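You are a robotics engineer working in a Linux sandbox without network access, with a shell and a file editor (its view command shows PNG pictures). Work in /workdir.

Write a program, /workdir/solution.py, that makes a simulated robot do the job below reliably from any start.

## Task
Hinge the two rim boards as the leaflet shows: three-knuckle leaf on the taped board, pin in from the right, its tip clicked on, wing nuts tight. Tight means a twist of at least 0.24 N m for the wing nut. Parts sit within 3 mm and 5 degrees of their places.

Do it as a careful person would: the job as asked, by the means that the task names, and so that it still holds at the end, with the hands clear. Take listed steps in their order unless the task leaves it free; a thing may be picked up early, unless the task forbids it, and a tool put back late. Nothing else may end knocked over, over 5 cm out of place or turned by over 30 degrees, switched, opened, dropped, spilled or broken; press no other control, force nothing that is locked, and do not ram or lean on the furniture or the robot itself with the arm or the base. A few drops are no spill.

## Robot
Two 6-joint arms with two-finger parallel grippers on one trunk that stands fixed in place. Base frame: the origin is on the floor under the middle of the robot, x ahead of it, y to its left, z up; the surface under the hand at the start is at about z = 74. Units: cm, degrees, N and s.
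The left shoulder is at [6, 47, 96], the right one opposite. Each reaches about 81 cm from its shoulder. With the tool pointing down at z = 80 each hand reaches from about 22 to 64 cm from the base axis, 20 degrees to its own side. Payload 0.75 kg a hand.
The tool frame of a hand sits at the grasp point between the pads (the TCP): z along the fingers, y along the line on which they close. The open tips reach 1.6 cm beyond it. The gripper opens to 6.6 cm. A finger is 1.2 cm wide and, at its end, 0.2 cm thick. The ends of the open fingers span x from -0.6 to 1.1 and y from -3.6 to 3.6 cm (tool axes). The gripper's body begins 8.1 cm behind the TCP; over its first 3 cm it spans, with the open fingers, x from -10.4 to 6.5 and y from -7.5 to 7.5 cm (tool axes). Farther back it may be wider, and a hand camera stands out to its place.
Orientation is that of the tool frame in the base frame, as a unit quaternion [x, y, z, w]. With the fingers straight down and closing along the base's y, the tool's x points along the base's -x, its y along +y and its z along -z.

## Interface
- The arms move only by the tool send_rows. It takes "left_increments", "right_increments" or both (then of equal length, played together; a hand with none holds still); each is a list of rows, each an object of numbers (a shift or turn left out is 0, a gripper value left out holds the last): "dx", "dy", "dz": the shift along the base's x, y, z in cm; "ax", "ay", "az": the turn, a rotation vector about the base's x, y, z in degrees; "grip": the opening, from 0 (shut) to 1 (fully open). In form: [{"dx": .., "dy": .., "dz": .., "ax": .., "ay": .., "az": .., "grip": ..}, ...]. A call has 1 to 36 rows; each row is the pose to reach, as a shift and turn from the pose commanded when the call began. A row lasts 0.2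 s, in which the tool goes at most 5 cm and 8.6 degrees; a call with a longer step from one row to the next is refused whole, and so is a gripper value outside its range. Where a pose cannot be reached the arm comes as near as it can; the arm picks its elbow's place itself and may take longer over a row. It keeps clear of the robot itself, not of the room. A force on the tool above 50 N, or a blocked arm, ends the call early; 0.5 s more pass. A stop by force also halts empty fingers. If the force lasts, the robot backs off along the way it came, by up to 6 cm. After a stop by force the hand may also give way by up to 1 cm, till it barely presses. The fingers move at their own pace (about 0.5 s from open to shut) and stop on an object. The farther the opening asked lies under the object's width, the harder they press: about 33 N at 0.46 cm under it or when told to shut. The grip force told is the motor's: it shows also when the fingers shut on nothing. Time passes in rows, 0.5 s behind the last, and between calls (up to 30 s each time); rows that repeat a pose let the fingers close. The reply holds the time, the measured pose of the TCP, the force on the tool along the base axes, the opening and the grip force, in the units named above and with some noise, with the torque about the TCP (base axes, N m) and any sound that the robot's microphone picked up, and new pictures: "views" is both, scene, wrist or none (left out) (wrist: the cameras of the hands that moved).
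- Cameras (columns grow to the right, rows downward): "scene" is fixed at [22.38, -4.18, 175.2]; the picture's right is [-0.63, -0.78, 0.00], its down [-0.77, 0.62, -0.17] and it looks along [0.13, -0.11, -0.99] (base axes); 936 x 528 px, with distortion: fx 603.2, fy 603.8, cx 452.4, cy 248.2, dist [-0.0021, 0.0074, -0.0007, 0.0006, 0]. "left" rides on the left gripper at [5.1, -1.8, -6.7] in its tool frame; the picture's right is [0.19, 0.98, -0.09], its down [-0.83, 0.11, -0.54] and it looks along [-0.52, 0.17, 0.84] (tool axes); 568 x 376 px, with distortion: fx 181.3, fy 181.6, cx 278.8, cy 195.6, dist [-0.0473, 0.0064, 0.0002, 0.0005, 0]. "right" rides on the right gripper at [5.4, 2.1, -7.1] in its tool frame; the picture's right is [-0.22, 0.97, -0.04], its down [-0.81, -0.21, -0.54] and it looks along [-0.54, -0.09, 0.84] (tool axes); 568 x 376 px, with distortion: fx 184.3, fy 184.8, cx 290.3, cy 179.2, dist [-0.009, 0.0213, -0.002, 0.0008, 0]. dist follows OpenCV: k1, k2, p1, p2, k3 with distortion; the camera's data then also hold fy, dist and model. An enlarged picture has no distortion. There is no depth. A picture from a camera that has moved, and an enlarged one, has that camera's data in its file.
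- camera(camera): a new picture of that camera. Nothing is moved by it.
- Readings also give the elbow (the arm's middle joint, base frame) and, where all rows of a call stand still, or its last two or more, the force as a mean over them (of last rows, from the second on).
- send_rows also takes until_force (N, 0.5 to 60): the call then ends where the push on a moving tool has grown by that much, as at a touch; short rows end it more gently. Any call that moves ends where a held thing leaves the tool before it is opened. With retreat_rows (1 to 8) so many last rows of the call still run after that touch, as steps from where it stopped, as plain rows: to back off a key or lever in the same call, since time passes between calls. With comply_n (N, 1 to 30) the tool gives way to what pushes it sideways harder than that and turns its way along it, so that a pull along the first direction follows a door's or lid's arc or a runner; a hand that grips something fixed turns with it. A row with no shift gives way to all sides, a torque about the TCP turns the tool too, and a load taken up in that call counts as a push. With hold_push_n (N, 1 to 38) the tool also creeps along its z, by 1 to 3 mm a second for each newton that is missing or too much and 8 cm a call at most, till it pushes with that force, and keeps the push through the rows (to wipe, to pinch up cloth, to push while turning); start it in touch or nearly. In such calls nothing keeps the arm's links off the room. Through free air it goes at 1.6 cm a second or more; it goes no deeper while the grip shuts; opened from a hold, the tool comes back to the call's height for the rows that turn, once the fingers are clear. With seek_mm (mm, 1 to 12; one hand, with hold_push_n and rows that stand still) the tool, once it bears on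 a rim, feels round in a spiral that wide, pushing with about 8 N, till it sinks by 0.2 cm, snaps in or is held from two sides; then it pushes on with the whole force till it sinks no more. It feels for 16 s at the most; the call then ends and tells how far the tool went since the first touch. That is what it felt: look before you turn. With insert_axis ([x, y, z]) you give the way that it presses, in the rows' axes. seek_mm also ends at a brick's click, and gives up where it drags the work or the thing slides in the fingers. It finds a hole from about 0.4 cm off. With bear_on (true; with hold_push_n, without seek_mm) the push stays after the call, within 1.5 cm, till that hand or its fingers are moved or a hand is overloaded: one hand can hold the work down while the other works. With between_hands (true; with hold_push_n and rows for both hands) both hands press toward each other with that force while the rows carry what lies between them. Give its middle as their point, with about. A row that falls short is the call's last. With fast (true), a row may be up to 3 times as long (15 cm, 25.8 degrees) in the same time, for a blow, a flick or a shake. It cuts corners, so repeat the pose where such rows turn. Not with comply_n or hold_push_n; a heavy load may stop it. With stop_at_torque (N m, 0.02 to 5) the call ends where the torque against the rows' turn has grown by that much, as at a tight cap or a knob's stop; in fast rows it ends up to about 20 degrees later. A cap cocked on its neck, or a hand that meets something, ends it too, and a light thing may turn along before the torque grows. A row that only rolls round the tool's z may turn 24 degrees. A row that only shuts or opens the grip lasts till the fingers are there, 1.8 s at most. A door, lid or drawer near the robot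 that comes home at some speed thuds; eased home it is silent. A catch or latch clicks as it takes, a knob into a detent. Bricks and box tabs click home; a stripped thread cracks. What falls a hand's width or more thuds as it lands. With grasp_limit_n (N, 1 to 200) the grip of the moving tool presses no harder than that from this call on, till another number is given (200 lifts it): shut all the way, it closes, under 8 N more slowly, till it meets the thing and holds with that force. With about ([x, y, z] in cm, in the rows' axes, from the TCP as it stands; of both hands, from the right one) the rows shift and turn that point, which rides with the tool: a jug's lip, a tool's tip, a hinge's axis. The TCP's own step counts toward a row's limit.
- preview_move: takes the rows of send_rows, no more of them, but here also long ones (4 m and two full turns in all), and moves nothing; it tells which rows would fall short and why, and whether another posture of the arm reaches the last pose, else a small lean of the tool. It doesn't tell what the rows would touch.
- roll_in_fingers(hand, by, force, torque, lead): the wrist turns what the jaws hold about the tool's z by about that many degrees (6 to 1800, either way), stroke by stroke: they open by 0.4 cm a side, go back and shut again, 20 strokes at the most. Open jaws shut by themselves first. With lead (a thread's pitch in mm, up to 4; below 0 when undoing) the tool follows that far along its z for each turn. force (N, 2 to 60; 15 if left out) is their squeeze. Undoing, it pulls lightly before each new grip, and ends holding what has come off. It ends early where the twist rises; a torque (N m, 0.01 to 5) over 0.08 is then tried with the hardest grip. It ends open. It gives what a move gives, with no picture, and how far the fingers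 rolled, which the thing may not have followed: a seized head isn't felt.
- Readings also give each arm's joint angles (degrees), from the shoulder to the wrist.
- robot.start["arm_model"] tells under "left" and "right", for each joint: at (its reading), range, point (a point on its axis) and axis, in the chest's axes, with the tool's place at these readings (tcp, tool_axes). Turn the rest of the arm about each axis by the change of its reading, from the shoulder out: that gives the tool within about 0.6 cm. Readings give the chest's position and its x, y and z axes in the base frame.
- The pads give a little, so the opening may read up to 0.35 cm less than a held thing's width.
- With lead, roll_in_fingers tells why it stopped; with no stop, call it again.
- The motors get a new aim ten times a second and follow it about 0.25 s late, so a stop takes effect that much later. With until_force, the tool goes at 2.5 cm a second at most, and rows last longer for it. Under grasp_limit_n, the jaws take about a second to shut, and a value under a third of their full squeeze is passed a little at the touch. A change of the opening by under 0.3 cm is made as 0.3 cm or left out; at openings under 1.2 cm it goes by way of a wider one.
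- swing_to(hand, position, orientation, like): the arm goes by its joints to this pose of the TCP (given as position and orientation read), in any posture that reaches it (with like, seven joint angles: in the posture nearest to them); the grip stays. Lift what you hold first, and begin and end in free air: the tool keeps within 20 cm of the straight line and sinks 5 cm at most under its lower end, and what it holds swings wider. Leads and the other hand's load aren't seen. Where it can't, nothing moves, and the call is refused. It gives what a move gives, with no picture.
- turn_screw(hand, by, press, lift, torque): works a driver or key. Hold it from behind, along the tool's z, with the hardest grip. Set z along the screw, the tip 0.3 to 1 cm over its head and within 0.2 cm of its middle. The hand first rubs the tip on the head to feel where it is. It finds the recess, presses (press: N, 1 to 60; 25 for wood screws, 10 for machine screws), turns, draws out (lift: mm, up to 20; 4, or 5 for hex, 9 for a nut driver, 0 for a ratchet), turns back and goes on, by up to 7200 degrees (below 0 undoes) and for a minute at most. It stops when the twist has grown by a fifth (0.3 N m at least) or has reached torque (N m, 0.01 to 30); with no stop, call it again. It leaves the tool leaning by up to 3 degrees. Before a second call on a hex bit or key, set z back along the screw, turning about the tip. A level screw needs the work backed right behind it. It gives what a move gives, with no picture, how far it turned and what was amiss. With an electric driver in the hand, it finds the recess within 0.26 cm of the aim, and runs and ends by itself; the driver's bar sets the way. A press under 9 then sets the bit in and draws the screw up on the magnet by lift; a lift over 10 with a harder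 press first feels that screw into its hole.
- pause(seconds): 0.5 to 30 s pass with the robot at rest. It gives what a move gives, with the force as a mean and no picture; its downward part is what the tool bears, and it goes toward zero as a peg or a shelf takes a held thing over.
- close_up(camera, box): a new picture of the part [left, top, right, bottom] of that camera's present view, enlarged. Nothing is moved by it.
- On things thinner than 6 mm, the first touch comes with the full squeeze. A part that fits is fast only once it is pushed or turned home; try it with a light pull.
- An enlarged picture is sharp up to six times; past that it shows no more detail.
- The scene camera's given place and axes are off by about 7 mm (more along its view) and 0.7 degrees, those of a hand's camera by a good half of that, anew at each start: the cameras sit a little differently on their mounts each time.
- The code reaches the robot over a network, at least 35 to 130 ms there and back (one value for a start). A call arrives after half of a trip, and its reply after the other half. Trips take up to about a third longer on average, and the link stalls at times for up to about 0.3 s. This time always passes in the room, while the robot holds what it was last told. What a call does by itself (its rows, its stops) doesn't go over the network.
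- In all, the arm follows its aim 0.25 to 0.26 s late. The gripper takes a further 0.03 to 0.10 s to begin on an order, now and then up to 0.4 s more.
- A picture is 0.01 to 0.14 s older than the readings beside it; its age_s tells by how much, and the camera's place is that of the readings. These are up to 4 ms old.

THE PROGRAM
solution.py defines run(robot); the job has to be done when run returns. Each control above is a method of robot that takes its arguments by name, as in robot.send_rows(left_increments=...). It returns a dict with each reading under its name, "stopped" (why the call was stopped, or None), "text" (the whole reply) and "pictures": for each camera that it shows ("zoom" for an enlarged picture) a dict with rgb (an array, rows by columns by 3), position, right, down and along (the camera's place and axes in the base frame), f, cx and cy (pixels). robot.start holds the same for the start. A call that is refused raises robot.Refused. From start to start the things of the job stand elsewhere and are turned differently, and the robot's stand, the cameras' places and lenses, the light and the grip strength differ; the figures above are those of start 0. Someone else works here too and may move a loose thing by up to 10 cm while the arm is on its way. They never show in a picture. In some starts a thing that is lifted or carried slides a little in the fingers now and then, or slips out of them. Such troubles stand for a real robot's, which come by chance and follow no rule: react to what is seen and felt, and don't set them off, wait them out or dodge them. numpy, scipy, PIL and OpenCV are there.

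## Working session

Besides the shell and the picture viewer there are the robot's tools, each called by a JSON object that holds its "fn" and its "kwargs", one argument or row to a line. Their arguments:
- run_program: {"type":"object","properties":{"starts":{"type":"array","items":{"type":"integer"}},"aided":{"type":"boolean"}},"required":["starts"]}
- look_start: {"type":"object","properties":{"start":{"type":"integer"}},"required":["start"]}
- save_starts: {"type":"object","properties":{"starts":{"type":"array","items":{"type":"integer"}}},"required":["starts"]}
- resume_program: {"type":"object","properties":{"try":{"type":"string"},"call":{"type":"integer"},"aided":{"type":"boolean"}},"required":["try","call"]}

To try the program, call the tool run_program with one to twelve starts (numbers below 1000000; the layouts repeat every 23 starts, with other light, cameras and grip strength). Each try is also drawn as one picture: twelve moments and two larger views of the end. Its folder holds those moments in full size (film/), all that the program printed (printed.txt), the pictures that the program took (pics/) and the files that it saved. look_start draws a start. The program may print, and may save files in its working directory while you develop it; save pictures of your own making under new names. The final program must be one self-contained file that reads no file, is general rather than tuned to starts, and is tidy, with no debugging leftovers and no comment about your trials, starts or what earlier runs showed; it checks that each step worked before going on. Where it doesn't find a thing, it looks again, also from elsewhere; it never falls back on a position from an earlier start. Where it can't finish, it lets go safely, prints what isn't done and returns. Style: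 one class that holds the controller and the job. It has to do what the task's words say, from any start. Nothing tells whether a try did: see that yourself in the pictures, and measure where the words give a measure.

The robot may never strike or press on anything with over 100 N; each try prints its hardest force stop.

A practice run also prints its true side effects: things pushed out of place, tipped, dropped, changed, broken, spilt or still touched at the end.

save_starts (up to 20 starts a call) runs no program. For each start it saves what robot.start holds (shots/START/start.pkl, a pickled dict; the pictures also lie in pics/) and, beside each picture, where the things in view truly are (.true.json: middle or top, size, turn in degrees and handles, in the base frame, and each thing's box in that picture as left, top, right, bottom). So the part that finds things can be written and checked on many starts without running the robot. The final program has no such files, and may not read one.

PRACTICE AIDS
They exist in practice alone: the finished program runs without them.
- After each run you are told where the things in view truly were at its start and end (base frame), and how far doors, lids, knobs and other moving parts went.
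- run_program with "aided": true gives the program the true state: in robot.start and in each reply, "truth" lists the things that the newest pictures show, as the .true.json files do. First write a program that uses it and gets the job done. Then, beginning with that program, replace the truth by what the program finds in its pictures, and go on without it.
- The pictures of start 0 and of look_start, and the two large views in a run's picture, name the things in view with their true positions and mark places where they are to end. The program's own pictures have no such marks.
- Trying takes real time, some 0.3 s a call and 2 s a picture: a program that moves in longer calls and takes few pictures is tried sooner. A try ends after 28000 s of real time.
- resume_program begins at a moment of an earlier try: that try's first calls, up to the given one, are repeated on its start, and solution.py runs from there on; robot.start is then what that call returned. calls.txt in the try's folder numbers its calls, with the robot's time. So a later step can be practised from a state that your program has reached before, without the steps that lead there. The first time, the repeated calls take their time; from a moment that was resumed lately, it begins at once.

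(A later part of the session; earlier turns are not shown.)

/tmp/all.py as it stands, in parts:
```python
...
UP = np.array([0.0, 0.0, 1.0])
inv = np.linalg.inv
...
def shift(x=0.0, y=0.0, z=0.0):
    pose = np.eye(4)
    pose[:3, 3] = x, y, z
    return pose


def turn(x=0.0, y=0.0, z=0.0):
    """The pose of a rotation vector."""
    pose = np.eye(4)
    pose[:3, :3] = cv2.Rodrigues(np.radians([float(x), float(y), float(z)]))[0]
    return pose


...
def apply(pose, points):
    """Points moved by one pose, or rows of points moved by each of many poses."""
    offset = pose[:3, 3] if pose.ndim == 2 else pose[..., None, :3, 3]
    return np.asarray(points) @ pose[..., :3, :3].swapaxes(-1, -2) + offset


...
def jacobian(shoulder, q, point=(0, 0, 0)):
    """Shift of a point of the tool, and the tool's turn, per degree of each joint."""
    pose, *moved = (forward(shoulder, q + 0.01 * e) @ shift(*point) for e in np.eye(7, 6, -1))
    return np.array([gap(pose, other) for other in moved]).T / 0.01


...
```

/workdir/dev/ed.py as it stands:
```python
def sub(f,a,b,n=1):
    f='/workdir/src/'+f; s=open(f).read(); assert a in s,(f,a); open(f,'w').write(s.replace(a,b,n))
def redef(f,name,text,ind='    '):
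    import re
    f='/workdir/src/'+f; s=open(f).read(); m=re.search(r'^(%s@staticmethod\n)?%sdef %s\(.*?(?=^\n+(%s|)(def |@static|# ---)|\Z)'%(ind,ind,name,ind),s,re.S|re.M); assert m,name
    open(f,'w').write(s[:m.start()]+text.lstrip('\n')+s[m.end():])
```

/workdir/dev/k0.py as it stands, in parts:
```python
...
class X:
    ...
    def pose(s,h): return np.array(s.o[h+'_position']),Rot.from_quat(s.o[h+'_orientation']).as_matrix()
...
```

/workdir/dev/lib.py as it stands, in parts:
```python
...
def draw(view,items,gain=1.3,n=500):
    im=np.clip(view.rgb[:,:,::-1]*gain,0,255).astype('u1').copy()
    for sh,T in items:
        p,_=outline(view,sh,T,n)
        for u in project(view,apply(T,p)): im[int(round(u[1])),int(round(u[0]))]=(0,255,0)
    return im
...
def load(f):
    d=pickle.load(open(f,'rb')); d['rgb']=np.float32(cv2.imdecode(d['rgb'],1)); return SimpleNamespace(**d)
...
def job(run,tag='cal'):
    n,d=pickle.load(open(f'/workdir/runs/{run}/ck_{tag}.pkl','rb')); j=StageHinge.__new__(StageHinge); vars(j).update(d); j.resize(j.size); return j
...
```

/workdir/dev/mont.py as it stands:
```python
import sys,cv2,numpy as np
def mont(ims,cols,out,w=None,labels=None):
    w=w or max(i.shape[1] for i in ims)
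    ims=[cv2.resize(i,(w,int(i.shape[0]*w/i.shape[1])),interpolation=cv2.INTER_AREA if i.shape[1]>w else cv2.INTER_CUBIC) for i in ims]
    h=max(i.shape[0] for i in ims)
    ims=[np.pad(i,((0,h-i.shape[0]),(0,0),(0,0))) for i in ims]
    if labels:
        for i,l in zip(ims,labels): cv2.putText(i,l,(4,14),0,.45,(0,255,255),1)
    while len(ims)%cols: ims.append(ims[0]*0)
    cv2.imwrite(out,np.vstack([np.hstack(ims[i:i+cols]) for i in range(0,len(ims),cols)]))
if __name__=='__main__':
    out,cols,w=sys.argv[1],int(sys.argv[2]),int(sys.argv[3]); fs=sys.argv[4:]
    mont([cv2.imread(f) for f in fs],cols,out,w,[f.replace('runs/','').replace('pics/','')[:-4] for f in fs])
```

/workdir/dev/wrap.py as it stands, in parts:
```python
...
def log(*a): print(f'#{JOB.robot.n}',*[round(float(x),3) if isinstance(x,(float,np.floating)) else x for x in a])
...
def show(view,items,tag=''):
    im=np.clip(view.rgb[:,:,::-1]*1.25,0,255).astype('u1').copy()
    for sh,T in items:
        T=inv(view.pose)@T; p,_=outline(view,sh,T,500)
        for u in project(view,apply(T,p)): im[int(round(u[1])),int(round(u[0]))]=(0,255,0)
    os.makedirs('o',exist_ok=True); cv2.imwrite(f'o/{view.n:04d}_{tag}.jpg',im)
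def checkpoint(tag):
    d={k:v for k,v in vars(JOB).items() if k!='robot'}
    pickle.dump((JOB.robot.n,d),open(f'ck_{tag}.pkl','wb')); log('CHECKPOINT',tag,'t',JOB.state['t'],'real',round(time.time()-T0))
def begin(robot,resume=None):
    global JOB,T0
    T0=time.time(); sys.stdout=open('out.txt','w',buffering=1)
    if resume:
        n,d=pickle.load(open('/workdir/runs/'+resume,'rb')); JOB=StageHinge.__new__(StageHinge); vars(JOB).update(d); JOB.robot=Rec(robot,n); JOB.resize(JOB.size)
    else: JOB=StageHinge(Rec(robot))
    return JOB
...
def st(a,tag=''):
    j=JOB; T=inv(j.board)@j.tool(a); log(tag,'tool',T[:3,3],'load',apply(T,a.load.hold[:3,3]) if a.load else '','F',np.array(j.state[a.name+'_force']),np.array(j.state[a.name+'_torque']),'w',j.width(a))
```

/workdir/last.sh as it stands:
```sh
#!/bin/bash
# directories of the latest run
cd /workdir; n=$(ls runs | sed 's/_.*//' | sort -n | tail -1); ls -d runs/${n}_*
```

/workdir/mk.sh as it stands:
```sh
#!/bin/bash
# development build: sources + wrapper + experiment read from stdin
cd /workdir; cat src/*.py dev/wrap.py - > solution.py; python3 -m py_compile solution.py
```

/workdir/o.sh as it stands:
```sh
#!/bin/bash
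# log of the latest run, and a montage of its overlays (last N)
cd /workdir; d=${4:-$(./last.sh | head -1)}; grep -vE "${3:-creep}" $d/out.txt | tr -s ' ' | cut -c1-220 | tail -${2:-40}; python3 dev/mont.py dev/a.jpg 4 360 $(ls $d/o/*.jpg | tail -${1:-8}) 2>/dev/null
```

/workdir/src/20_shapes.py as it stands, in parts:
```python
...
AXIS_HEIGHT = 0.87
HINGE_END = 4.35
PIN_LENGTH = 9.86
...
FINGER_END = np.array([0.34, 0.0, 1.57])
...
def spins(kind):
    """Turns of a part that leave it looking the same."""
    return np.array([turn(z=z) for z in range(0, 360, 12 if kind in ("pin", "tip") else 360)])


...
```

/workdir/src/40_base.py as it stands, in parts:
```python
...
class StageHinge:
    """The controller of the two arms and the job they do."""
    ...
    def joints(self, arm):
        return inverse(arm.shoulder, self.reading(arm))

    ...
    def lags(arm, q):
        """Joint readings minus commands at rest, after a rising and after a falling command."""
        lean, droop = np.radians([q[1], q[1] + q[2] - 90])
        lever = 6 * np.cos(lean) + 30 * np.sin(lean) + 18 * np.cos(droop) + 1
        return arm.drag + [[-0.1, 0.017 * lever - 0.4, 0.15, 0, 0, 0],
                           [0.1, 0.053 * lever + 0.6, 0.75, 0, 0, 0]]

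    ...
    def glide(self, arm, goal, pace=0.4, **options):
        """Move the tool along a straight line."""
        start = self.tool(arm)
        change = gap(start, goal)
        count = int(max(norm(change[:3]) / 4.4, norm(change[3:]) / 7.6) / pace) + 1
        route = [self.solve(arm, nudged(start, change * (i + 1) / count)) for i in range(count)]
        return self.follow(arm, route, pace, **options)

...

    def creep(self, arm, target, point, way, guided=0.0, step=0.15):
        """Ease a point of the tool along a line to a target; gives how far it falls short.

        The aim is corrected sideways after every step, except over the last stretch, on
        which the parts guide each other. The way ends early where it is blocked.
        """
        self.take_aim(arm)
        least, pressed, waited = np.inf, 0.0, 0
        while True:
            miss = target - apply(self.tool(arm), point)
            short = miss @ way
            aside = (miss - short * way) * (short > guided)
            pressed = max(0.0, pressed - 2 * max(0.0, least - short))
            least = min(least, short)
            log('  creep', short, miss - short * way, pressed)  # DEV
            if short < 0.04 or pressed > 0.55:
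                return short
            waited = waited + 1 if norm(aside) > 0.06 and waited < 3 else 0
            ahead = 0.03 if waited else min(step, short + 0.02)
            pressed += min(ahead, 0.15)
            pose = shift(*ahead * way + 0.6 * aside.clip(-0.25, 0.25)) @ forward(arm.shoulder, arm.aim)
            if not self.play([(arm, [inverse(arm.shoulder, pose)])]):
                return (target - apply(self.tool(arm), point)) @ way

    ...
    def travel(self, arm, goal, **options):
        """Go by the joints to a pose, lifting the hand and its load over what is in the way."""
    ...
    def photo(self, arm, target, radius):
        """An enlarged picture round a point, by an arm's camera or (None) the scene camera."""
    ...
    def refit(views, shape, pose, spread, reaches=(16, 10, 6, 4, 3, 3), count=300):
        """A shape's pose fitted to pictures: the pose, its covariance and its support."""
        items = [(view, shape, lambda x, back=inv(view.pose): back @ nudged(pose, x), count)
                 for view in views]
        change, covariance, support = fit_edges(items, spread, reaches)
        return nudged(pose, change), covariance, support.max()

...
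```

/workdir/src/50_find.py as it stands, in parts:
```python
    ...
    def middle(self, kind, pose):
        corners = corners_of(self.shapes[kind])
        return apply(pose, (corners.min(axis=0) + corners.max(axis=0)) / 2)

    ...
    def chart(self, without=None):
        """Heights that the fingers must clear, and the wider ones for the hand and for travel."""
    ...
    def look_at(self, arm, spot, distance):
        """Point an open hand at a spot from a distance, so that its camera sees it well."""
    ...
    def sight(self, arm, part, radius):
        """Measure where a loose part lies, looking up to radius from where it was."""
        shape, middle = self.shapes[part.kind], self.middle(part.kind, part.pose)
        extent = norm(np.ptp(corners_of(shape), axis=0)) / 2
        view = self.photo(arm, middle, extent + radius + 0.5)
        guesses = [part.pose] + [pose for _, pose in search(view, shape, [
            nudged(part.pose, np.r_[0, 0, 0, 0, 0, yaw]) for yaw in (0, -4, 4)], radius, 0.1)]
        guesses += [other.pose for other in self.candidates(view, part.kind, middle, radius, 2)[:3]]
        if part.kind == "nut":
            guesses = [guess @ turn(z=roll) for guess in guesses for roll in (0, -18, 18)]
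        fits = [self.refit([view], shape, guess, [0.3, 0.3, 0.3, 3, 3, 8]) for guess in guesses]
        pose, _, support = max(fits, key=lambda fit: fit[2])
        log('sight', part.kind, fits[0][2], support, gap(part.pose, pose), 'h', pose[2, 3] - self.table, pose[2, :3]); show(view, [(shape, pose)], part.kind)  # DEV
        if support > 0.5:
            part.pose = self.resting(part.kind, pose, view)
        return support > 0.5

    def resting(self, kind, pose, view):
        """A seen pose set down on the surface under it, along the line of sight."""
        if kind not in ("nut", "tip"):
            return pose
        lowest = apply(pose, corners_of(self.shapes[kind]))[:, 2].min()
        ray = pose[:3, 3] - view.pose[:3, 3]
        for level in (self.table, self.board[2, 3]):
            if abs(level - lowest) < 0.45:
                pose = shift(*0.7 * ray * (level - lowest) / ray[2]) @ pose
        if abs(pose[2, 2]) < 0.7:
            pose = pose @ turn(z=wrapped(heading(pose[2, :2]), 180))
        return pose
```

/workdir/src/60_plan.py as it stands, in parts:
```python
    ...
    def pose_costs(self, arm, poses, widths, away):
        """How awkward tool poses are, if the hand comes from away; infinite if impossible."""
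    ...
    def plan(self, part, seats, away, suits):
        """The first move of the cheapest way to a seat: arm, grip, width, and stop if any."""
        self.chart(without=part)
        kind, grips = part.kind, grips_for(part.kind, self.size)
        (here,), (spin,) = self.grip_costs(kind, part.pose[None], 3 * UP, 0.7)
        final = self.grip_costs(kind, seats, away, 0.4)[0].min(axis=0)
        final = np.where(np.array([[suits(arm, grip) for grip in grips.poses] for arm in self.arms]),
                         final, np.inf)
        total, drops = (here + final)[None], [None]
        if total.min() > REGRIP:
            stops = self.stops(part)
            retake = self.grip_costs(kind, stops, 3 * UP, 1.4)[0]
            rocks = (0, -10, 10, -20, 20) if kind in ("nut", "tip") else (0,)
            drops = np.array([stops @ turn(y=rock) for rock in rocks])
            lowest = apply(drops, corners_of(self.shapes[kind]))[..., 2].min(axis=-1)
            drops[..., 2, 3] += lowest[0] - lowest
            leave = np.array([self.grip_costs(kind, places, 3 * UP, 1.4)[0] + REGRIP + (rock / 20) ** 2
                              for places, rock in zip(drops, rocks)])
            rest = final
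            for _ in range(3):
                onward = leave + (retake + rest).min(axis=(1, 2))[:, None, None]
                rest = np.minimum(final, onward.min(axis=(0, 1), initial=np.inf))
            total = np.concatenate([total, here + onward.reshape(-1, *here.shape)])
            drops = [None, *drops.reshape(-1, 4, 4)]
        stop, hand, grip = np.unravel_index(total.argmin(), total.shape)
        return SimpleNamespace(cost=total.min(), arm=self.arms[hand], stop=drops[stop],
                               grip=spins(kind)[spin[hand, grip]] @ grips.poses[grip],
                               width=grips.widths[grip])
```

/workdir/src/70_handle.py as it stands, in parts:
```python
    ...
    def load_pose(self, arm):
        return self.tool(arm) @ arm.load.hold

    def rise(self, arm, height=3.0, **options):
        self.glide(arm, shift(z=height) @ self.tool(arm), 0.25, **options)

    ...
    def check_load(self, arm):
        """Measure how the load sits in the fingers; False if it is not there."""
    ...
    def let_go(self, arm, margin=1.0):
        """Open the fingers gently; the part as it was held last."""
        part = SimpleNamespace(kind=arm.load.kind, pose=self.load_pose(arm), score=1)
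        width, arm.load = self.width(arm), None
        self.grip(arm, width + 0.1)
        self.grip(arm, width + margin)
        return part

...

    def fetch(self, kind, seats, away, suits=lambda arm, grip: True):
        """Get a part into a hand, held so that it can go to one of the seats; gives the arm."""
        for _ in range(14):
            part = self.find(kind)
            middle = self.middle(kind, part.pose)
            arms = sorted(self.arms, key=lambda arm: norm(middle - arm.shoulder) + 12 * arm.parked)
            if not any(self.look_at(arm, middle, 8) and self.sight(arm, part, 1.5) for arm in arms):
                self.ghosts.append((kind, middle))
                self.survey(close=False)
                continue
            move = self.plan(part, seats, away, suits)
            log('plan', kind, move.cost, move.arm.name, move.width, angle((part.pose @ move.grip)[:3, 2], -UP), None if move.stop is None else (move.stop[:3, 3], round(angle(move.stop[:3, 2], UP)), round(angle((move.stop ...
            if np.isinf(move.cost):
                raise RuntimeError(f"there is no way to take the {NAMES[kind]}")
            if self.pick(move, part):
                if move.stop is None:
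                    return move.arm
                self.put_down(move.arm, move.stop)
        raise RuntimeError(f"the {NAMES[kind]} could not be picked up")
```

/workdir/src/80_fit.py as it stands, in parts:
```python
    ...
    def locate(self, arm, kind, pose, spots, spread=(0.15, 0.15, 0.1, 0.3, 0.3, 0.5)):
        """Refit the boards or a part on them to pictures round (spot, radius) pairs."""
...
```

```bash
cd /workdir && ./o.sh 16 70 xxx
```

```text
#99 at grip [-0. -0.01 0.01 0.37 0.09 0.13]
#102 load leaf3 1.62 0.925 [-0.06 -0.02 -0.05 0.97 -0.08 0.37]
#106 at drop [ 0.05 -0.2 -0.03 -0.13 -0.01 0.04]
#111 sight leaf3 0.83 0.83 [ 0.06 0.02 0.02 0.2 -0.17 1.29] h 1.89 [ 0. -0. 1.]
#111 plan leaf3 1.132 right 1.607 15.11 None
#114 sight leaf3 0.808 0.808 [ 0.21 0.05 -0.06 0.14 -0.13 -0.31] h 1.829 [ 0. -0. 1.]
#120 at grip [ 0.04 0. -0.01 0.01 -0.08 0.11]
#123 load leaf3 1.62 0.928 [-0.03 0.01 0.04 0.64 -0.06 -0.17]
#123 CHECKPOINT leaf3held t 251.0 real 84
#126 load leaf3 1.62 0.962 [-0.01 -0.01 0. -0.07 -0.09 0.03]
#127 locate board [ 0.03 0.05 0.01 0.03 0.09 -0. ] [0.96]
#128 creep 1.952 [ 0.01 -0.1 0. ] 0.0
#129 creep 1.932 [ 0.02 -0.1 0. ] 0.0
#130 creep 1.922 [ 0. -0.08 0. ] 0.009
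#131 creep 1.795 [0.04 0.05 0. ] 0.0
#132 creep 1.676 [0.07 0.05 0. ] 0.0
#133 creep 1.587 [0.02 0.07 0. ] 0.0
#134 creep 1.587 [0.02 0.07 0. ] 0.03
#135 creep 1.349 [0.08 0.11 0. ] 0.0
#136 creep 1.212 [0.09 0.14 0. ] 0.0
#137 creep 0.937 [0.12 0.17 0. ] 0.0
#138 creep 0.965 [0.08 0.14 0. ] 0.03
#139 creep 0.934 [-0.03 0.04 0. ] 0.055
#140 creep 0.775 [-0.06 0.02 0. ] 0.0
#141 creep 0.734 [ 0. -0.05 0. ] 0.0
#142 creep 0.705 [ 0. -0.04 0. ] 0.09
#143 creep 0.535 [-0.02 -0.07 0. ] 0.0
#144 creep 0.512 [-0.08 -0.03 0. ] 0.103
#145 creep 0.343 [-0.1 -0.03 0. ] 0.0
#146 creep 0.174 [-0.09 -0.02 0. ] 0.0
#147 creep 0.031 [-0.09 -0.04 0. ] 0.0
#148 load leaf3 1.62 0.88 [-0. 0.01 0.01 0.06 0.21 0.05]
#148 True [ 0.12 0.09 0.15 -0.21 0.33 -0.3 ]
#152 locate leaf3 [ 0.1 0.14 0.01 -0.05 -0.24 -1.05] [0.86]
#152 CHECKPOINT leaf3 t 287.8 real 122
#155 sight leaf2 0.433 0.822 [-0.45 -0.13 1.86 0.15 0.35 1.82] h 1.856 [-0.01 0. 1. ]
#155 plan leaf2 2.677 right 5.109 22.193 None
#157 sight leaf2 0.763 0.77 [-0.03 0.01 -0.04 -0.48 0.46 0.07] h 1.818 [-0.02 -0. 1. ]
#166 at grip [ 0.07 0.13 0.23 -0.01 -0.1 -0.08]
#169 load leaf2 5.13 0.846 [ 0.01 0.01 0.02 0.08 -0.23 0.53]
#169 CHECKPOINT leaf2held t 319.2 real 140
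#172 load leaf2 5.13 0.878 [ 0. -0.01 0.03 -0.08 -0.24 -0.01]
#173 locate board [ 0.14 0.04 -0.01 0.04 0.03 -0.09] [0.89]
#174 creep 1.6 [-0.08 -0.01 0. ] 0.0
#175 creep 1.6 [-0.08 -0.01 0. ] 0.03
#176 creep 1.575 [-0.12 -0.05 0. ] 0.011
#177 creep 1.456 [-0.1 -0.05 0. ] 0.0
#178 creep 1.375 [-0.08 -0.03 0. ] 0.0
#179 creep 1.375 [-0.08 -0.03 0. ] 0.03
#180 creep 1.129 [0.05 0.06 0. ] 0.0
#181 creep 1.109 [0.05 0.06 0. ] 0.0
#182 creep 1.099 [0.03 0.03 0. ] 0.131
#183 creep 0.959 [0.04 0.04 0. ] 0.0
#184 creep 0.949 [0.05 0.04 0. ] 0.01
#185 creep 0.762 [0.09 0.09 0. ] 0.0
#186 creep 0.762 [0.09 0.09 0. ] 0.03
#187 creep 0.594 [-0.01 -0.05 0. ] 0.0
#188 creep 0.537 [-0.05 -0.08 0. ] 0.036
#189 creep 0.54 [-0.07 -0.11 0. ] 0.066
#190 creep 0.518 [-0.12 -0.15 0. ] 0.058
#191 creep 0.256 [ 0.02 -0.03 0. ] 0.0
#192 creep 0.236 [ 0.02 -0.03 0. ] 0.11
#193 creep 0.232 [-0.01 -0.05 0. ] 0.251
#194 creep 0.076 [-0.05 -0.05 0. ] 0.09
#195 creep 0.066 [-0.05 -0.06 0. ] 0.167
#196 creep 0.029 [-0.06 -0.06 0. ] 0.178
#197 load leaf2 5.13 0.74 [-0.01 -0.01 -0.02 -0.09 -0.15 0.19]
#197 True [ 0.2 0.12 0.59 0.2 -0.61 0.03]
#201 locate leaf2 [ 0.16 0.1 0.04 -0.11 -0.5 0.33] [0.82]
#201 CHECKPOINT leaf2 t 354.3 real 172
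```

View /workdir/dev/a.jpg

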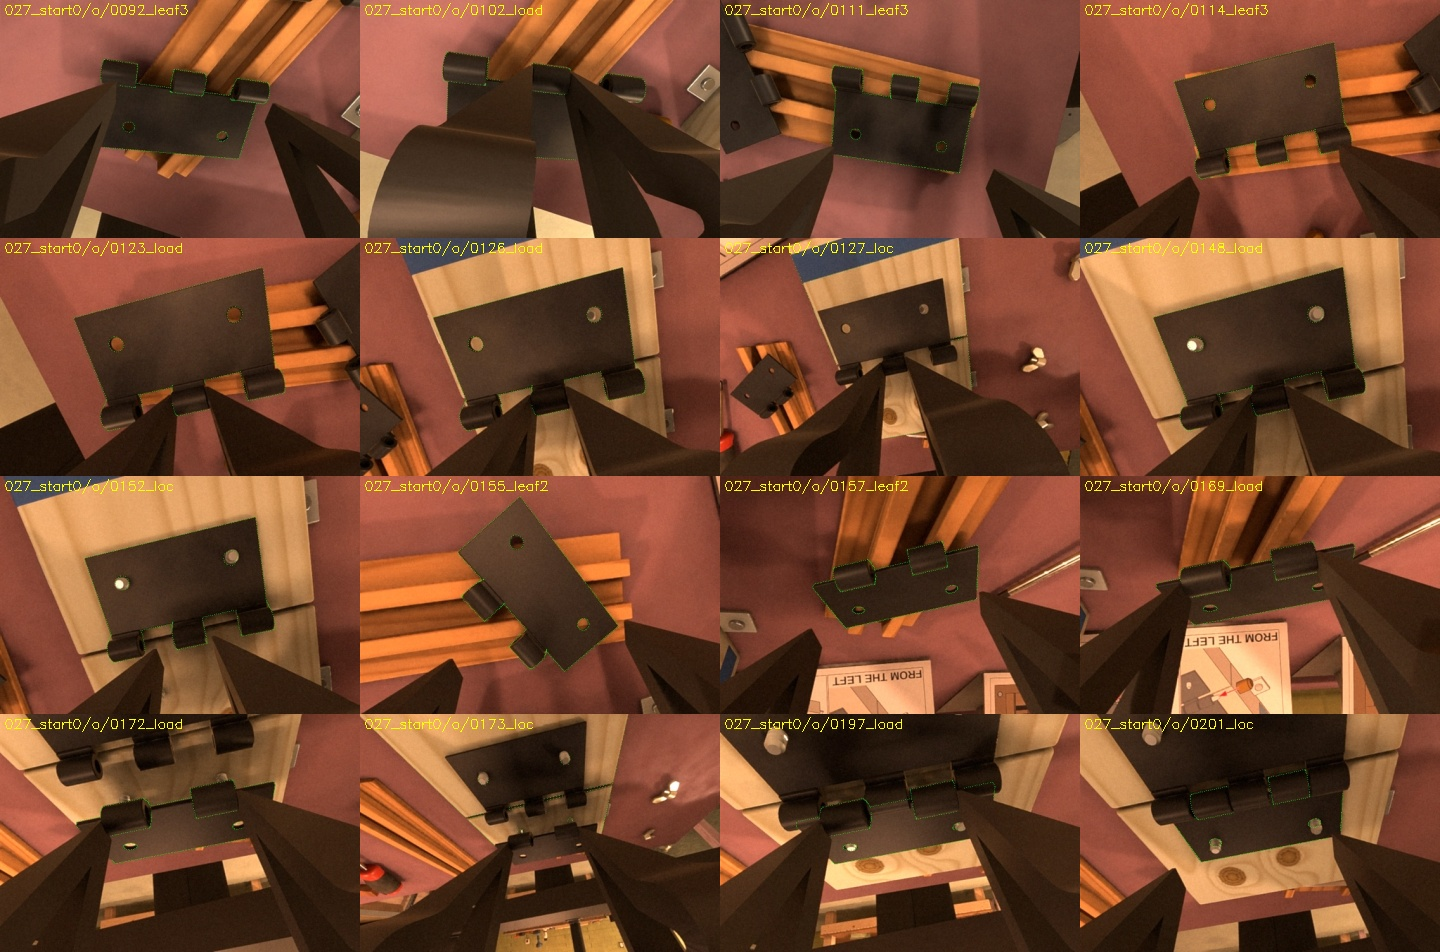

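```bash
cd /workdir && cat >> dev/wrap.py <<'E'
_play=StageHinge.play
def play(self,moves,grip=None,**o):
    r=_play(self,moves,grip,**o)
    with open('lags.txt','a') as f:
        for a,_ in moves:
            if a.aim is not None: print(self.robot.n,a.side,*a.aim,*self.joints(a),*self.state[a.name+'_force'],*self.state[a.name+'_torque'],file=f)
    return r
StageHinge.play=play
E
python3 - <<'E'
import sys; sys.path.insert(0,'dev')
from ed import *
sub('60_plan.py','''        final = np.where(np.array([[suits(arm, grip) for grip in grips.poses] for arm in self.arms]),
                         final, np.inf)
''','''        final += [[penalty(arm, grip) for grip in grips.poses] for arm in self.arms]
''')
sub('60_plan.py','away, suits)','away, penalty)')
sub('70_handle.py','away, suits=lambda arm, grip: True)','away, penalty)')
sub('70_handle.py','away, suits)','away, penalty)')
sub('40_base.py','guided=0.0, step=0.15)','guided=0.0, step=0.15, give=0.55)')
sub('40_base.py','pressed > 0.55','pressed > give')
sub('40_base.py','pressed += min(ahead, 0.15)','pressed += ahead')
E
./mk.sh <<'E'
def run(robot):
    j=begin(robot,'027_start0/ck_leaf2.pkl'); s=j.size; L3=j.fitted[0]
    place=shift(0,-HINGE_END*s,AXIS_HEIGHT*s)@turn(x=-90); way=j.board[:3,1]; away=UP-(PIN_LENGTH*s+2)*way
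    a=j.fetch('pin',np.array([j.board@place]),away,lambda arm,g:2*(g[2,0]>0)+2*abs(g[2,2]-.4)); checkpoint('pinheld')
    poses=j.board@place@spins('pin')@inv(a.load.hold); goal=poses[j.pose_costs(a,poses,1.6,away).argmin()]
    j.travel(a,shift(*away)@goal); j.check_load(a); log(j.joints(a))
    mouth=apply(L3.pose@place,(0,0,0))
    leaf,sup=j.locate(a,'leaf3',L3.pose,[(j.middle('leaf3',L3.pose),6),(mouth,2)],(.15,.15,.1,.3,.3,1))
    point=apply(a.load.hold,(0,0,PIN_LENGTH*s)); mouth=apply(leaf@place,(0,0,0))
    P=j.load_pose(a); P=turn(*np.degrees(np.cross(P[:3,2],way)))@P; P[:3,3]=mouth; goal=P@inv(a.load.hold)
    j.glide(a,shift(*away-UP)@goal,.1)
    def look(t): show(j.photo(a,mouth,2),[(j.shapes['leaf3'],leaf),(j.shapes['pin'],j.load_pose(a))],t)
    look('pre'); checkpoint('pre')
    log(j.creep(a,mouth-.3*way,point,way,give=1)); look('at')
    r=j.creep(a,mouth+1.2*way,point,way,give=1); look('in')
    if r>.1: return
    r=j.creep(a,mouth+PIN_LENGTH*s*way,point,way,step=.4,give=1.5); look('end'); j.check_load(a); checkpoint('in')
E
```

```text
(no output)
```

{"fn": "resume_program", "kwargs": {
  "try": "027_start0",
  "call": 201,
  "aided": true
}}

```text
start 0: the program ran to its end; ended at 528 s after 128 calls; force stops 0; side effects: hg pin is still touched; picture: runs/028_start0/film.png
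truly, at the start (base frame, cm): three-knuckle stage hinge leaf middle [39.2, 6.2, 76.5], turned 98.0 degrees; two-knuckle stage hinge leaf middle [49.8, 1.9, 76.5], turned 103.0 degrees; ball-head pin middle [32.1, -16.1, 75.4], turned -29.0 degrees; pin tip middle [38.1, -4.3, 74.7], turned 93.0 degrees; wing nut middle [38.1, -30.6, 74.6], turned 141.0 degrees; wing nut middle [27.6, -30.3, 74.6], turned 11.0 degrees; wing nut middle [46.8, -37.0, 74.6], turned -66.0 degrees; wing nut middle [51.3, -44.2, 74.6], turned -33.0 degrees; pin rest middle [32.0, -16.3, 74.9], turned -119.0 degrees; leaf rest middle [45.0, 3.4, 74.9], turned -110.0 degrees; cross screwdriver middle [47.0, 15.8, 75.4], turned -44.0 degrees; cross-head screw middle [54.7, 22.8, 75.9], turned -79.0 degrees; wedge middle [44.0, 30.8, 74.8], turned -55.0 degrees; cross-head screw middle [58.0, 23.4, 75.9], turned -79.0 degrees; screw block middle [59.7, 23.7, 74.9], turned -79.0 degrees
truly, at the end (base frame, cm): three-knuckle stage hinge leaf middle [49.4, -16.5, 78.4], turned -103.0 degrees; two-knuckle stage hinge leaf middle [45.1, -15.6, 78.4], turned -103.0 degrees; ball-head pin middle [47.2, -16.4, 78.6], turned -11.0 degrees; pin tip middle [38.1, -4.3, 74.7], turned 93.0 degrees; wing nut middle [38.1, -30.6, 74.6], turned 141.0 degrees; wing nut middle [27.6, -30.3, 74.6], turned 11.0 degrees; wing nut middle [51.3, -44.2, 74.6], turned -33.0 degrees; pin rest middle [32.0, -16.3, 74.9], turned -118.0 degrees; leaflet middle [71.3, -15.5, 86.7], turned -93.0 degrees; leaf rest middle [45.0, 3.4, 74.9], turned -110.0 degrees; eye hook middle [45.6, 45.9, 76.1], turned -51.0 degrees; wedge middle [44.0, 30.8, 74.8], turned -55.0 degrees; cross screwdriver middle [47.0, 15.8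, 75.4], turned -44.0 degrees; hanger block middle [63.4, 51.5, 78.2], turned 167.0 degrees; cross-head screw middle [54.7, 22.8, 75.9], turned -79.0 degrees; cross-head screw middle [58.0, 23.4, 75.9], turned -79.0 degrees
```

```bash
cd /workdir && ./o.sh 12 90 xxx | sed 's/ creep//'
```

```text
#239 at grip [ 0.04 0.02 -0.05 -0.04 -0.27 -0.03]
#242 load pin 1.35 0.853 [-0.06 -0.02 -0.06 -0.24 -0.2 -0.71]
#242 CHECKPOINT pinheld t 461.2 real 76
#244 load pin 1.32 0.776 [ 0. 0.01 -0.02 -0.09 -0.08 0.13]
#244 [ 13.66 24.89 109.45 20.19 47.77 -79.46]
#246 locate leaf3 [-0.04 0.07 -0.05 -0.08 0.23 0.4 ] [0.79 0.85]
#248 CHECKPOINT pre t 466.8 real 83
#248 1.731 [-0.11 0.02 -0. ] 0.0
#249 1.709 [-0.09 0.02 -0.03] 0.0
#250 1.624 [-0.09 0.02 -0.02] 0.0
#251 1.611 [-0.1 0.02 -0.02] 0.006
#252 1.447 [ 0.06 -0.01 0.02] 0.0
#253 1.447 [ 0.06 -0.01 0.03] 0.03
#254 1.417 [ 0.02 -0. 0.05] 0.0
#255 1.296 [ 0.09 -0.02 0.02] 0.0
#256 1.246 [ 0.04 -0.01 -0.02] 0.0
#257 1.067 [-0.02 0. -0.01] 0.0
#258 0.979 [-0.04 0.01 0.01] 0.0
#259 0.79 [ 0.09 -0.02 0.06] 0.0
#260 0.76 [ 0.04 -0.01 0.02] 0.0
#261 0.57 [ 0.03 -0.01 -0.05] 0.0
#262 0.476 [ 0.06 -0.01 0.02] 0.0
#263 0.425 [-0.02 0. -0.04] 0.0
#264 0.255 [ 0.05 -0.01 0.04] 0.0
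#265 0.193 [-0.04 0.01 -0.01] 0.0
#266 0.122 [-0.06 0.01 -0.05] 0.006
#267 0.056 [-0.04 0.01 0.02] 0.0
#268 -0.009 [-0.1 0.02 -0.02] 0.0
#268 -0.009
#269 1.491 [-0.1 0.02 -0.02] 0.0
#270 1.431 [-0.04 0.01 -0.01] 0.0
#271 1.345 [-0.01 0. 0.03] 0.0
#272 1.23 [ 0.08 -0.02 0.05] 0.0
#273 1.195 [ 0.1 -0.02 0.05] 0.0
#274 1.091 [-0.04 0.01 0. ] 0.0
#275 0.967 [ 0.04 -0.01 -0.02] 0.0
#276 0.791 [-0. 0. -0.05] 0.0
#277 0.665 [ 0.03 -0.01 -0.03] 0.0
#278 0.507 [ 0.03 -0.01 -0.03] 0.0
#279 0.285 [-0.03 0.01 -0.03] 0.0
#280 0.174 [-0.02 0. -0.03] 0.0
#281 0.075 [-0.02 0. -0.01] 0.0
#282 -0.061 [-0.03 0.01 -0.01] 0.0
#283 8.521 [-0.03 0.01 -0.01] 0.0
#284 8.084 [-0. 0. 0.01] 0.0
#285 7.728 [ 0.02 -0. 0.03] 0.0
#286 7.293 [-0.02 0. 0.07] 0.0
#287 7.281 [-0.01 0. 0.06] 0.006
#288 7.29 [-0.01 0. 0.06] 0.036
#289 7.218 [-0.04 0.01 -0.04] 0.0
#290 6.878 [ 0.09 -0.02 -0.02] 0.0
#291 6.772 [ 0.02 -0. -0.03] 0.0
#292 6.386 [ 0.01 -0. -0.01] 0.0
#293 5.945 [-0.01 0. -0.02] 0.0
#294 5.563 [ 0.03 -0.01 -0.02] 0.0
#295 5.19 [-0.05 0.01 0.03] 0.0
#296 5.151 [-0.03 0.01 0.03] 0.0
#297 4.769 [-0.04 0.01 0.06] 0.0
#298 4.739 [-0.07 0.02 0.01] 0.0
#299 4.706 [-0.02 0. -0.01] 0.0
#300 4.283 [ 0.06 -0.01 0.02] 0.0
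#301 4.256 [ 0.05 -0.01 -0.02] 0.0
#302 4.008 [ 0.08 -0.02 -0.02] 0.0
#303 3.913 [ 0.04 -0.01 0.03] 0.0
#304 3.588 [-0.05 0.01 0.01] 0.0
#305 3.101 [ 0.04 -0.01 -0.01] 0.0
#306 2.711 [ 0. -0. 0.06] 0.0
#307 2.336 [ 0.02 -0. -0.01] 0.0
#308 1.924 [ 0.01 -0. 0.04] 0.0
#309 1.585 [-0.06 0.01 -0.02] 0.0
#310 1.57 [-0.09 0.02 -0. ] 0.0
#311 1.57 [-0.09 0.02 0.01] 0.03
#312 1.57 [-0.1 0.02 0.01] 0.06
#313 1.466 [-0.09 0.02 -0.01] 0.251
#314 1.466 [-0.09 0.02 -0.01] 0.281
#315 1.456 [-0.08 0.02 -0.01] 0.291
#316 1.456 [-0.08 0.02 -0.01] 0.321
#317 0.854 [ 0.06 -0.01 -0.01] 0.0
#318 0.854 [ 0.06 -0.01 -0.01] 0.03
#319 0.854 [ 0.06 -0.01 -0.01] 0.06
#320 0.638 [ 0.03 -0.01 -0.05] 0.0
#321 0.309 [ 0.05 -0.01 -0.08] 0.0
#322 0.297 [ 0.04 -0.01 -0.08] 0.006
#323 0.18 [-0.01 0. -0.07] 0.0
#324 0.18 [-0.01 0. -0.07] 0.03
#325 0.063 [-0.03 0.01 -0.08] 0.0
#326 0.061 [-0.06 0.01 -0.08] 0.026
#327 0.005 [-0.08 0.02 -0.08] 0.0
#329 load pin 1.32 0.434 [ 0.1 -0.01 -0.14 0.61 0.4 2.12]
#329 CHECKPOINT in t 527.4 real 145
```

View /workdir/dev/a.jpg

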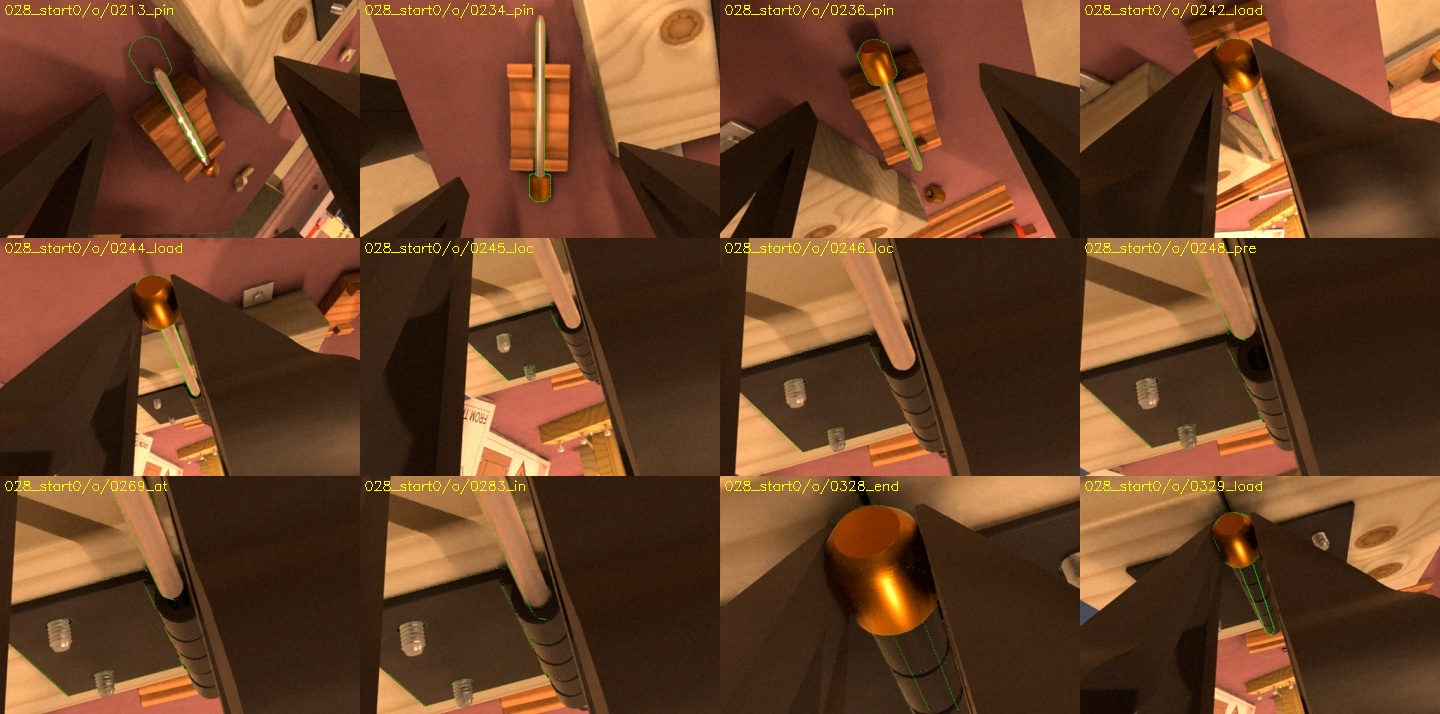

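```bash
cd /workdir && head -16 runs/028_start0/out.txt | tr -s ' ' | cut -c1-200; grep -n "sight\|plan" runs/027_start0/out.txt | head -4 | cut -c1-200
```

```text
#204 sight pin 0.56 0.625 [ 4.68 8.4 -0.21 1.35 2.54 -178.54] h 1.223 [-1. -0. -0.07]
#204 plan pin 2.0 right 1.458 38.571 None
#207 sight pin 0.453 0.482 [ -4.18 -7.83 0.23 -1.78 -3.26 179.77] h 1.457 [-1. -0. -0.03]
#210 sight pin 0.657 0.672 [ 0.03 0.04 0.02 -1.39 0.79 0.01] h 1.242 [-1. -0. -0.04]
#210 plan pin 2.062 right 1.458 37.662 None
#213 sight pin 0.515 0.515 [ 0.13 0.03 -0.07 -0.11 0.14 0.95] h 1.168 [-1. -0. -0.04]
#220 at grip [-0.03 0.08 0.07 0.16 0.21 -0.22]
#234 sight pin 0.598 0.602 [ 0.14 0.03 -0.17 -0.82 0.47 1.88] h 1.258 [-1. 0. -0.05]
#234 plan pin 1.238 right 1.458 16.896 None
#236 sight pin 0.671 0.675 [ 0.07 0.12 0.03 3.04 -1.18 -0.25] h 1.288 [-1. 0.01 0.01]
#239 at grip [ 0.04 0.02 -0.05 -0.04 -0.27 -0.03]
#242 load pin 1.35 0.853 [-0.06 -0.02 -0.06 -0.24 -0.2 -0.71]
#242 CHECKPOINT pinheld t 461.2 real 76
#244 load pin 1.32 0.776 [ 0. 0.01 -0.02 -0.09 -0.08 0.13]
#244 [ 13.66 24.89 109.45 20.19 47.77 -79.46]
#246 locate leaf3 [-0.04 0.07 -0.05 -0.08 0.23 0.4 ] [0.79 0.85]
1:#89 sight leaf3 0.214 0.853 [-0.3  -0.03  1.88  0.03  0.36  3.24] h 1.881 [ 0.01 -0.    1.  ]
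2:#89 plan leaf3 6.088 left 1.607 7.149 (array([38.23,  4.42, 75.75]), 0, 7)
3:#92 sight leaf3 0.794 0.795 [ 0.04 -0.01 -0.03 -0.13 -0.79  0.01] h 1.846 [-0.01  0.    1.  ]
7:#111 sight leaf3 0.83 0.83 [ 0.06  0.02  0.02  0.2  -0.17  1.29] h 1.89 [ 0. -0.  1.]
```

```bash
cd /workdir && python3 - <<'E'
import sys; sys.path.insert(0,'dev')
from ed import *
sub('50_find.py','''        pose, _, support = max(fits, key=lambda fit: fit[2])
''','''        if part.kind == "pin":
            fits = [(pose, None, 0.4 * support + 0.6 * self.support(view, "tip", pose))
                    for pose, _, support in fits]
        pose, _, support = max(fits, key=lambda fit: fit[2])
''')
sub('50_find.py','''    def resting(self''','''    def support(self, view, kind, pose):
        """The share of a part's outline that lies on edges."""
        return self.refit([view], self.shapes[kind], pose, [0.03] * 6, (4, 3))[2]

    def resting(self''')
E
cd dev; cat > t9.py <<'E'
from lib import *
j=job('027_start0','leaf2'); p=[p for p in j.loose if p.kind=='pin'][0]; ims=[]
for n in (204,207,210,213,234,236):
    v=load(f'../runs/028_start0/v/{n:04d}.pkl'); j.photo=lambda *a:v; j.sight(j.right,p,1.5)
D=np.loadtxt('../runs/028_start0/lags.txt'); D=D[D[:,1]<0]; L=D[:,2:8]-D[:,8:14]
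tau=[]
for d in D:
    J=jacobian(j.right.shoulder,d[8:14]); J[:3]*=57.3/100; tau.append(J.T@d[14:20])
tau=np.array(tau)
for i in range(6):
    c=np.polyfit(L[:,i],tau[:,i],1); print(i,'Nm/rad',round(c[0]*57.3,1),'off',round(c[1],2),'lag range',L[:,i].min().round(2),L[:,i].max().round(2),'res',(np.polyval(c,L[:,i])-tau[:,i]).std().round(3),tau[:,i].std().round(3))
E
python3 t9.py
```

```text
sight pin 0.5576717749355602 0.5576717749355602 [ 0.15  0.02 -0.18 -0.83  0.51  1.79] h 1.2504724603896733 [-1.    0.   -0.05]
sight pin 0.4597162238919005 0.48824472357302295 [-0.08 -0.46 -0.11  0.31 -0.27 -0.69] h 1.1448404691151666 [-1.   -0.   -0.04]
sight pin 0.6587591012967686 0.6688055702261373 [-0.01  0.01 -0.02 -0.5   0.25 -0.07] h 1.2299774726754151 [-1.    0.   -0.06]
sight pin 0.5151765026313859 0.5286202305087457 [-0.07 -0.5  -0.11  0.35 -0.23 -0.76] h 1.1176728161770768 [-1.   -0.   -0.05]
sight pin 0.6225683427667943 0.6794950013452647 [ 0.04  0.46 -0.03 -0.6   0.35  0.97] h 1.0835694880951792 [-1.    0.   -0.07]
sight pin 0.7466528794542491 0.7466528794542491 [ 0.09  0.13  0.22  0.81 -0.16 -0.36] h 1.2992375470143003 [-1.    0.   -0.05]
0 Nm/rad -94.2 off 0.39 lag range -0.36 0.95 res 0.571 0.691
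1 Nm/rad 2.5 off 0.35 lag range -2.73 0.48 res 0.833 0.833
2 Nm/rad -190.7 off -0.2 lag range -1.51 0.51 res 0.896 1.808
3 Nm/rad -33.3 off -0.35 lag range -0.7 0.84 res 0.289 0.315
4 Nm/rad 46.2 off 1.45 lag range -1.17 0.56 res 0.953 0.982
5 Nm/rad -0.3 off -0.0 lag range -0.95 0.9 res 0.039 0.039
```

```bash
cd /workdir/dev; cat > t9.py <<'E'
from lib import *
j=job('027_start0','leaf2'); p=[p for p in j.loose if p.kind=='pin'][0]; ims=[]
log=lambda *a:0
for n in (204,210,234,236):
    v=load(f'../runs/028_start0/v/{n:04d}.pkl'); j.photo=lambda *a:v; j.sight(j.right,p,1.5)
    R=p.pose@shift(z=8)@turn(y=180); R=j.refit([v],j.shapes['pin'],R,[.3,.3,.3,3,3,8])[0]
    print(n,[round(j.support(v,k,T),2) for T in (p.pose,R) for k in ('pin','tip')])
    im=draw(v,[(j.shapes['pin'],inv(v.pose)@p.pose)],n=150); ims.append(im)
mont(ims[:2],2,'a.jpg',640)
E
python3 t9.py
```

```text
sight pin 0.5576717749355602 0.5576717749355602 [ 0.15  0.02 -0.18 -0.83  0.51  1.79] h 1.2504724603896733 [-1.    0.   -0.05]
204 [np.float64(0.55), np.float64(0.56), np.float64(0.5), np.float64(0.14)]
sight pin 0.6587591012967686 0.6688055702261373 [-0.01  0.01 -0.02 -0.5   0.25 -0.07] h 1.2299774726754151 [-1.    0.   -0.06]
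210 [np.float64(0.66), np.float64(0.67), np.float64(0.57), np.float64(0.12)]
sight pin 0.6701345553235942 0.673103843221859 [-0.03 -0.03 -0.1  -0.46  0.27  0.24] h 1.128113767578938 [-1.    0.   -0.07]
234 [np.float64(0.62), np.float64(0.71), np.float64(0.49), np.float64(0.09)]
sight pin 0.746478066423814 0.746478066423814 [ 0.08  0.11  0.18  0.94 -0.23 -0.4 ] h 1.3068010961578267 [-1.    0.01 -0.05]
236 [np.float64(0.67), np.float64(0.8), np.float64(0.51), np.float64(0.23)]
```

View /workdir/dev/a.jpg

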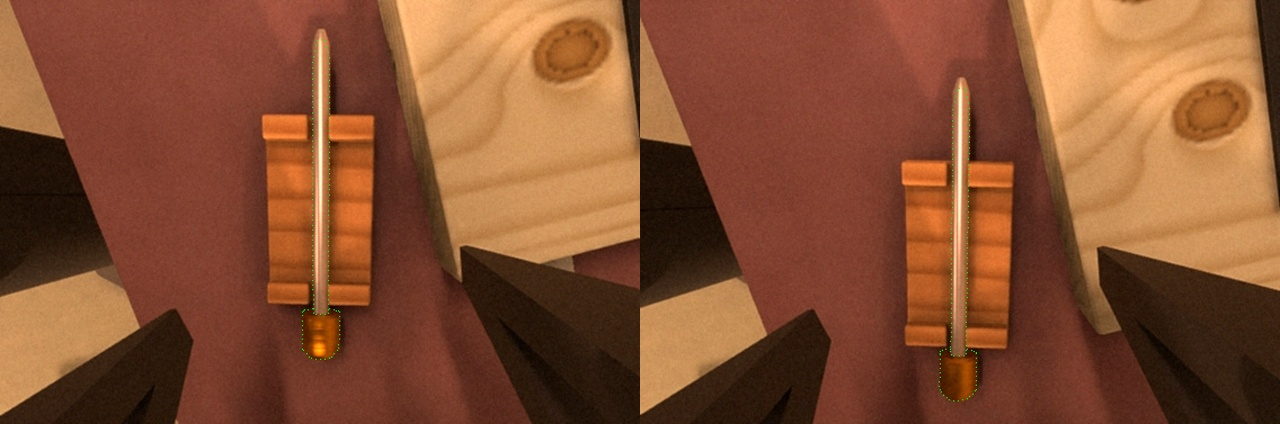

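```bash
cd /workdir && ./mk.sh <<'E'
def run(robot):
    j=begin(robot,'028_start0/ck_in.pkl'); s=j.size; L3=j.fitted[0]; a=j.right; way=j.board[:3,1]
    K=np.array([43,265,227,78,37,10.4])
    def push(a,F):
        J=jacobian(a.shoulder,j.joints(a),FINGER_END-.45*UP)[:3]*.573; j.play([(a,list(np.linspace(a.aim,a.aim+np.degrees(J.T@F/K),4)[1:])+[a.aim+np.degrees(J.T@F/K)]*2)])
    push(a,-3*UP); st(a,'down')
    for k in range(4): push(a,3*way); st(a,k)
    for k in range(4): push(a,-3*way)
    for k in range(4): push(a,-3*UP)
    st(a,'down15')
    for k in range(5): push(a,3*UP)
    p=j.let_go(a,.6); p.pose=L3.pose@shift(0,-HINGE_END*s,AXIS_HEIGHT*s)@turn(x=-90); j.fitted.append(p); j.rise(a); j.photo(a,p.pose[:3,3],2); j.chart()
    j.look_at(a,p.pose[:3,3],4); j.photo(a,p.pose[:3,3],2.2); j.photo(a,j.board[:3,3],6); checkpoint('pin')
    place=shift(0,HINGE_END*s,AXIS_HEIGHT*s)@turn(x=90); away=UP+3*way
    a=j.fetch('tip',np.array([j.board@place]),away,lambda arm,g:2*(g[2,0]>0)+2*abs(g[2,2]-.5) if arm is j.left else np.inf); checkpoint('tipheld')
    poses=j.board@place@spins('tip')@inv(a.load.hold); goal=poses[j.pose_costs(a,poses,1.6,away).argmin()]
    j.travel(a,shift(*away)@goal); j.check_load(a); log(j.joints(a),a.load.hold)
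    mouth=apply(L3.pose@place,(0,0,0))
    leaf,sup=j.locate(a,'leaf3',L3.pose,[(j.middle('leaf3',L3.pose),6),(mouth,2)],(.15,.15,.1,.3,.3,1)); checkpoint('near')
E
```

```text
(no output)
```

{"fn": "resume_program", "kwargs": {
  "try": "028_start0",
  "call": 329,
  "aided": true
}}

```text
start 0: the program crashed; ended at 582 s after 28 calls; force stops 0; side effects: none; picture: runs/029_start0/film.png
truly, at the start (base frame, cm): three-knuckle stage hinge leaf middle [39.2, 6.2, 76.5], turned 98.0 degrees; two-knuckle stage hinge leaf middle [49.8, 1.9, 76.5], turned 103.0 degrees; ball-head pin middle [32.1, -16.1, 75.4], turned -29.0 degrees; pin tip middle [38.1, -4.3, 74.7], turned 93.0 degrees; wing nut middle [38.1, -30.6, 74.6], turned 141.0 degrees; wing nut middle [27.6, -30.3, 74.6], turned 11.0 degrees; wing nut middle [46.8, -37.0, 74.6], turned -66.0 degrees; wing nut middle [51.3, -44.2, 74.6], turned -33.0 degrees; pin rest middle [32.0, -16.3, 74.9], turned -119.0 degrees; leaf rest middle [45.0, 3.4, 74.9], turned -110.0 degrees; cross screwdriver middle [47.0, 15.8, 75.4], turned -44.0 degrees; cross-head screw middle [54.7, 22.8, 75.9], turned -79.0 degrees; wedge middle [44.0, 30.8, 74.8], turned -55.0 degrees; cross-head screw middle [58.0, 23.4, 75.9], turned -79.0 degrees; screw block middle [59.7, 23.7, 74.9], turned -79.0 degrees
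truly, at the end (base frame, cm): three-knuckle stage hinge leaf middle [49.4, -16.5, 78.4], turned -103.0 degrees; two-knuckle stage hinge leaf middle [45.1, -15.6, 78.4], turned -103.0 degrees; ball-head pin middle [47.2, -16.4, 78.5], turned 167.0 degrees; pin tip middle [38.1, -4.3, 74.7], turned 93.0 degrees; wing nut middle [38.1, -30.6, 74.6], turned 141.0 degrees; wing nut middle [27.6, -30.3, 74.6], turned 11.0 degrees; wing nut middle [46.8, -37.0, 74.6], turned -66.0 degrees; wing nut middle [51.3, -44.2, 74.6], turned -33.0 degrees; pin rest middle [32.0, -16.3, 74.9], turned -118.0 degrees; leaf rest middle [45.0, 3.4, 74.9], turned -110.0 degrees; cross screwdriver middle [47.0, 15.8, 75.4], turned -44.0 degrees; eye hook middle [45.6, 45.9, 76.1], turned -51.0 degrees; wedge middle [44.0, 30.8, 74.8], turned -55.0 degrees; cross-head screw middle [54.7, 22.8, 75.9], turned -79.0 degrees; leaflet middle [71.3, -15.5, 86.7], turned -93.0 degrees; cross-head screw middle [58.0, 23.4, 75.9], turned -79.0 degrees
Traceback (most recent call last):
  File "solution.py", line 1383, in run
    a=j.fetch('tip',np.array([j.board@place]),away,lambda arm,g:2*(g[2,0]>0)+2*abs(g[2,2]-.5) if arm is j.left else np.inf); checkpoint('tipheld')
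  File "solution.py", line 1275, in fetch
    raise RuntimeError(f"there is no way to take the {NAMES[kind]}")
RuntimeError: there is no way to take the pin tip
```

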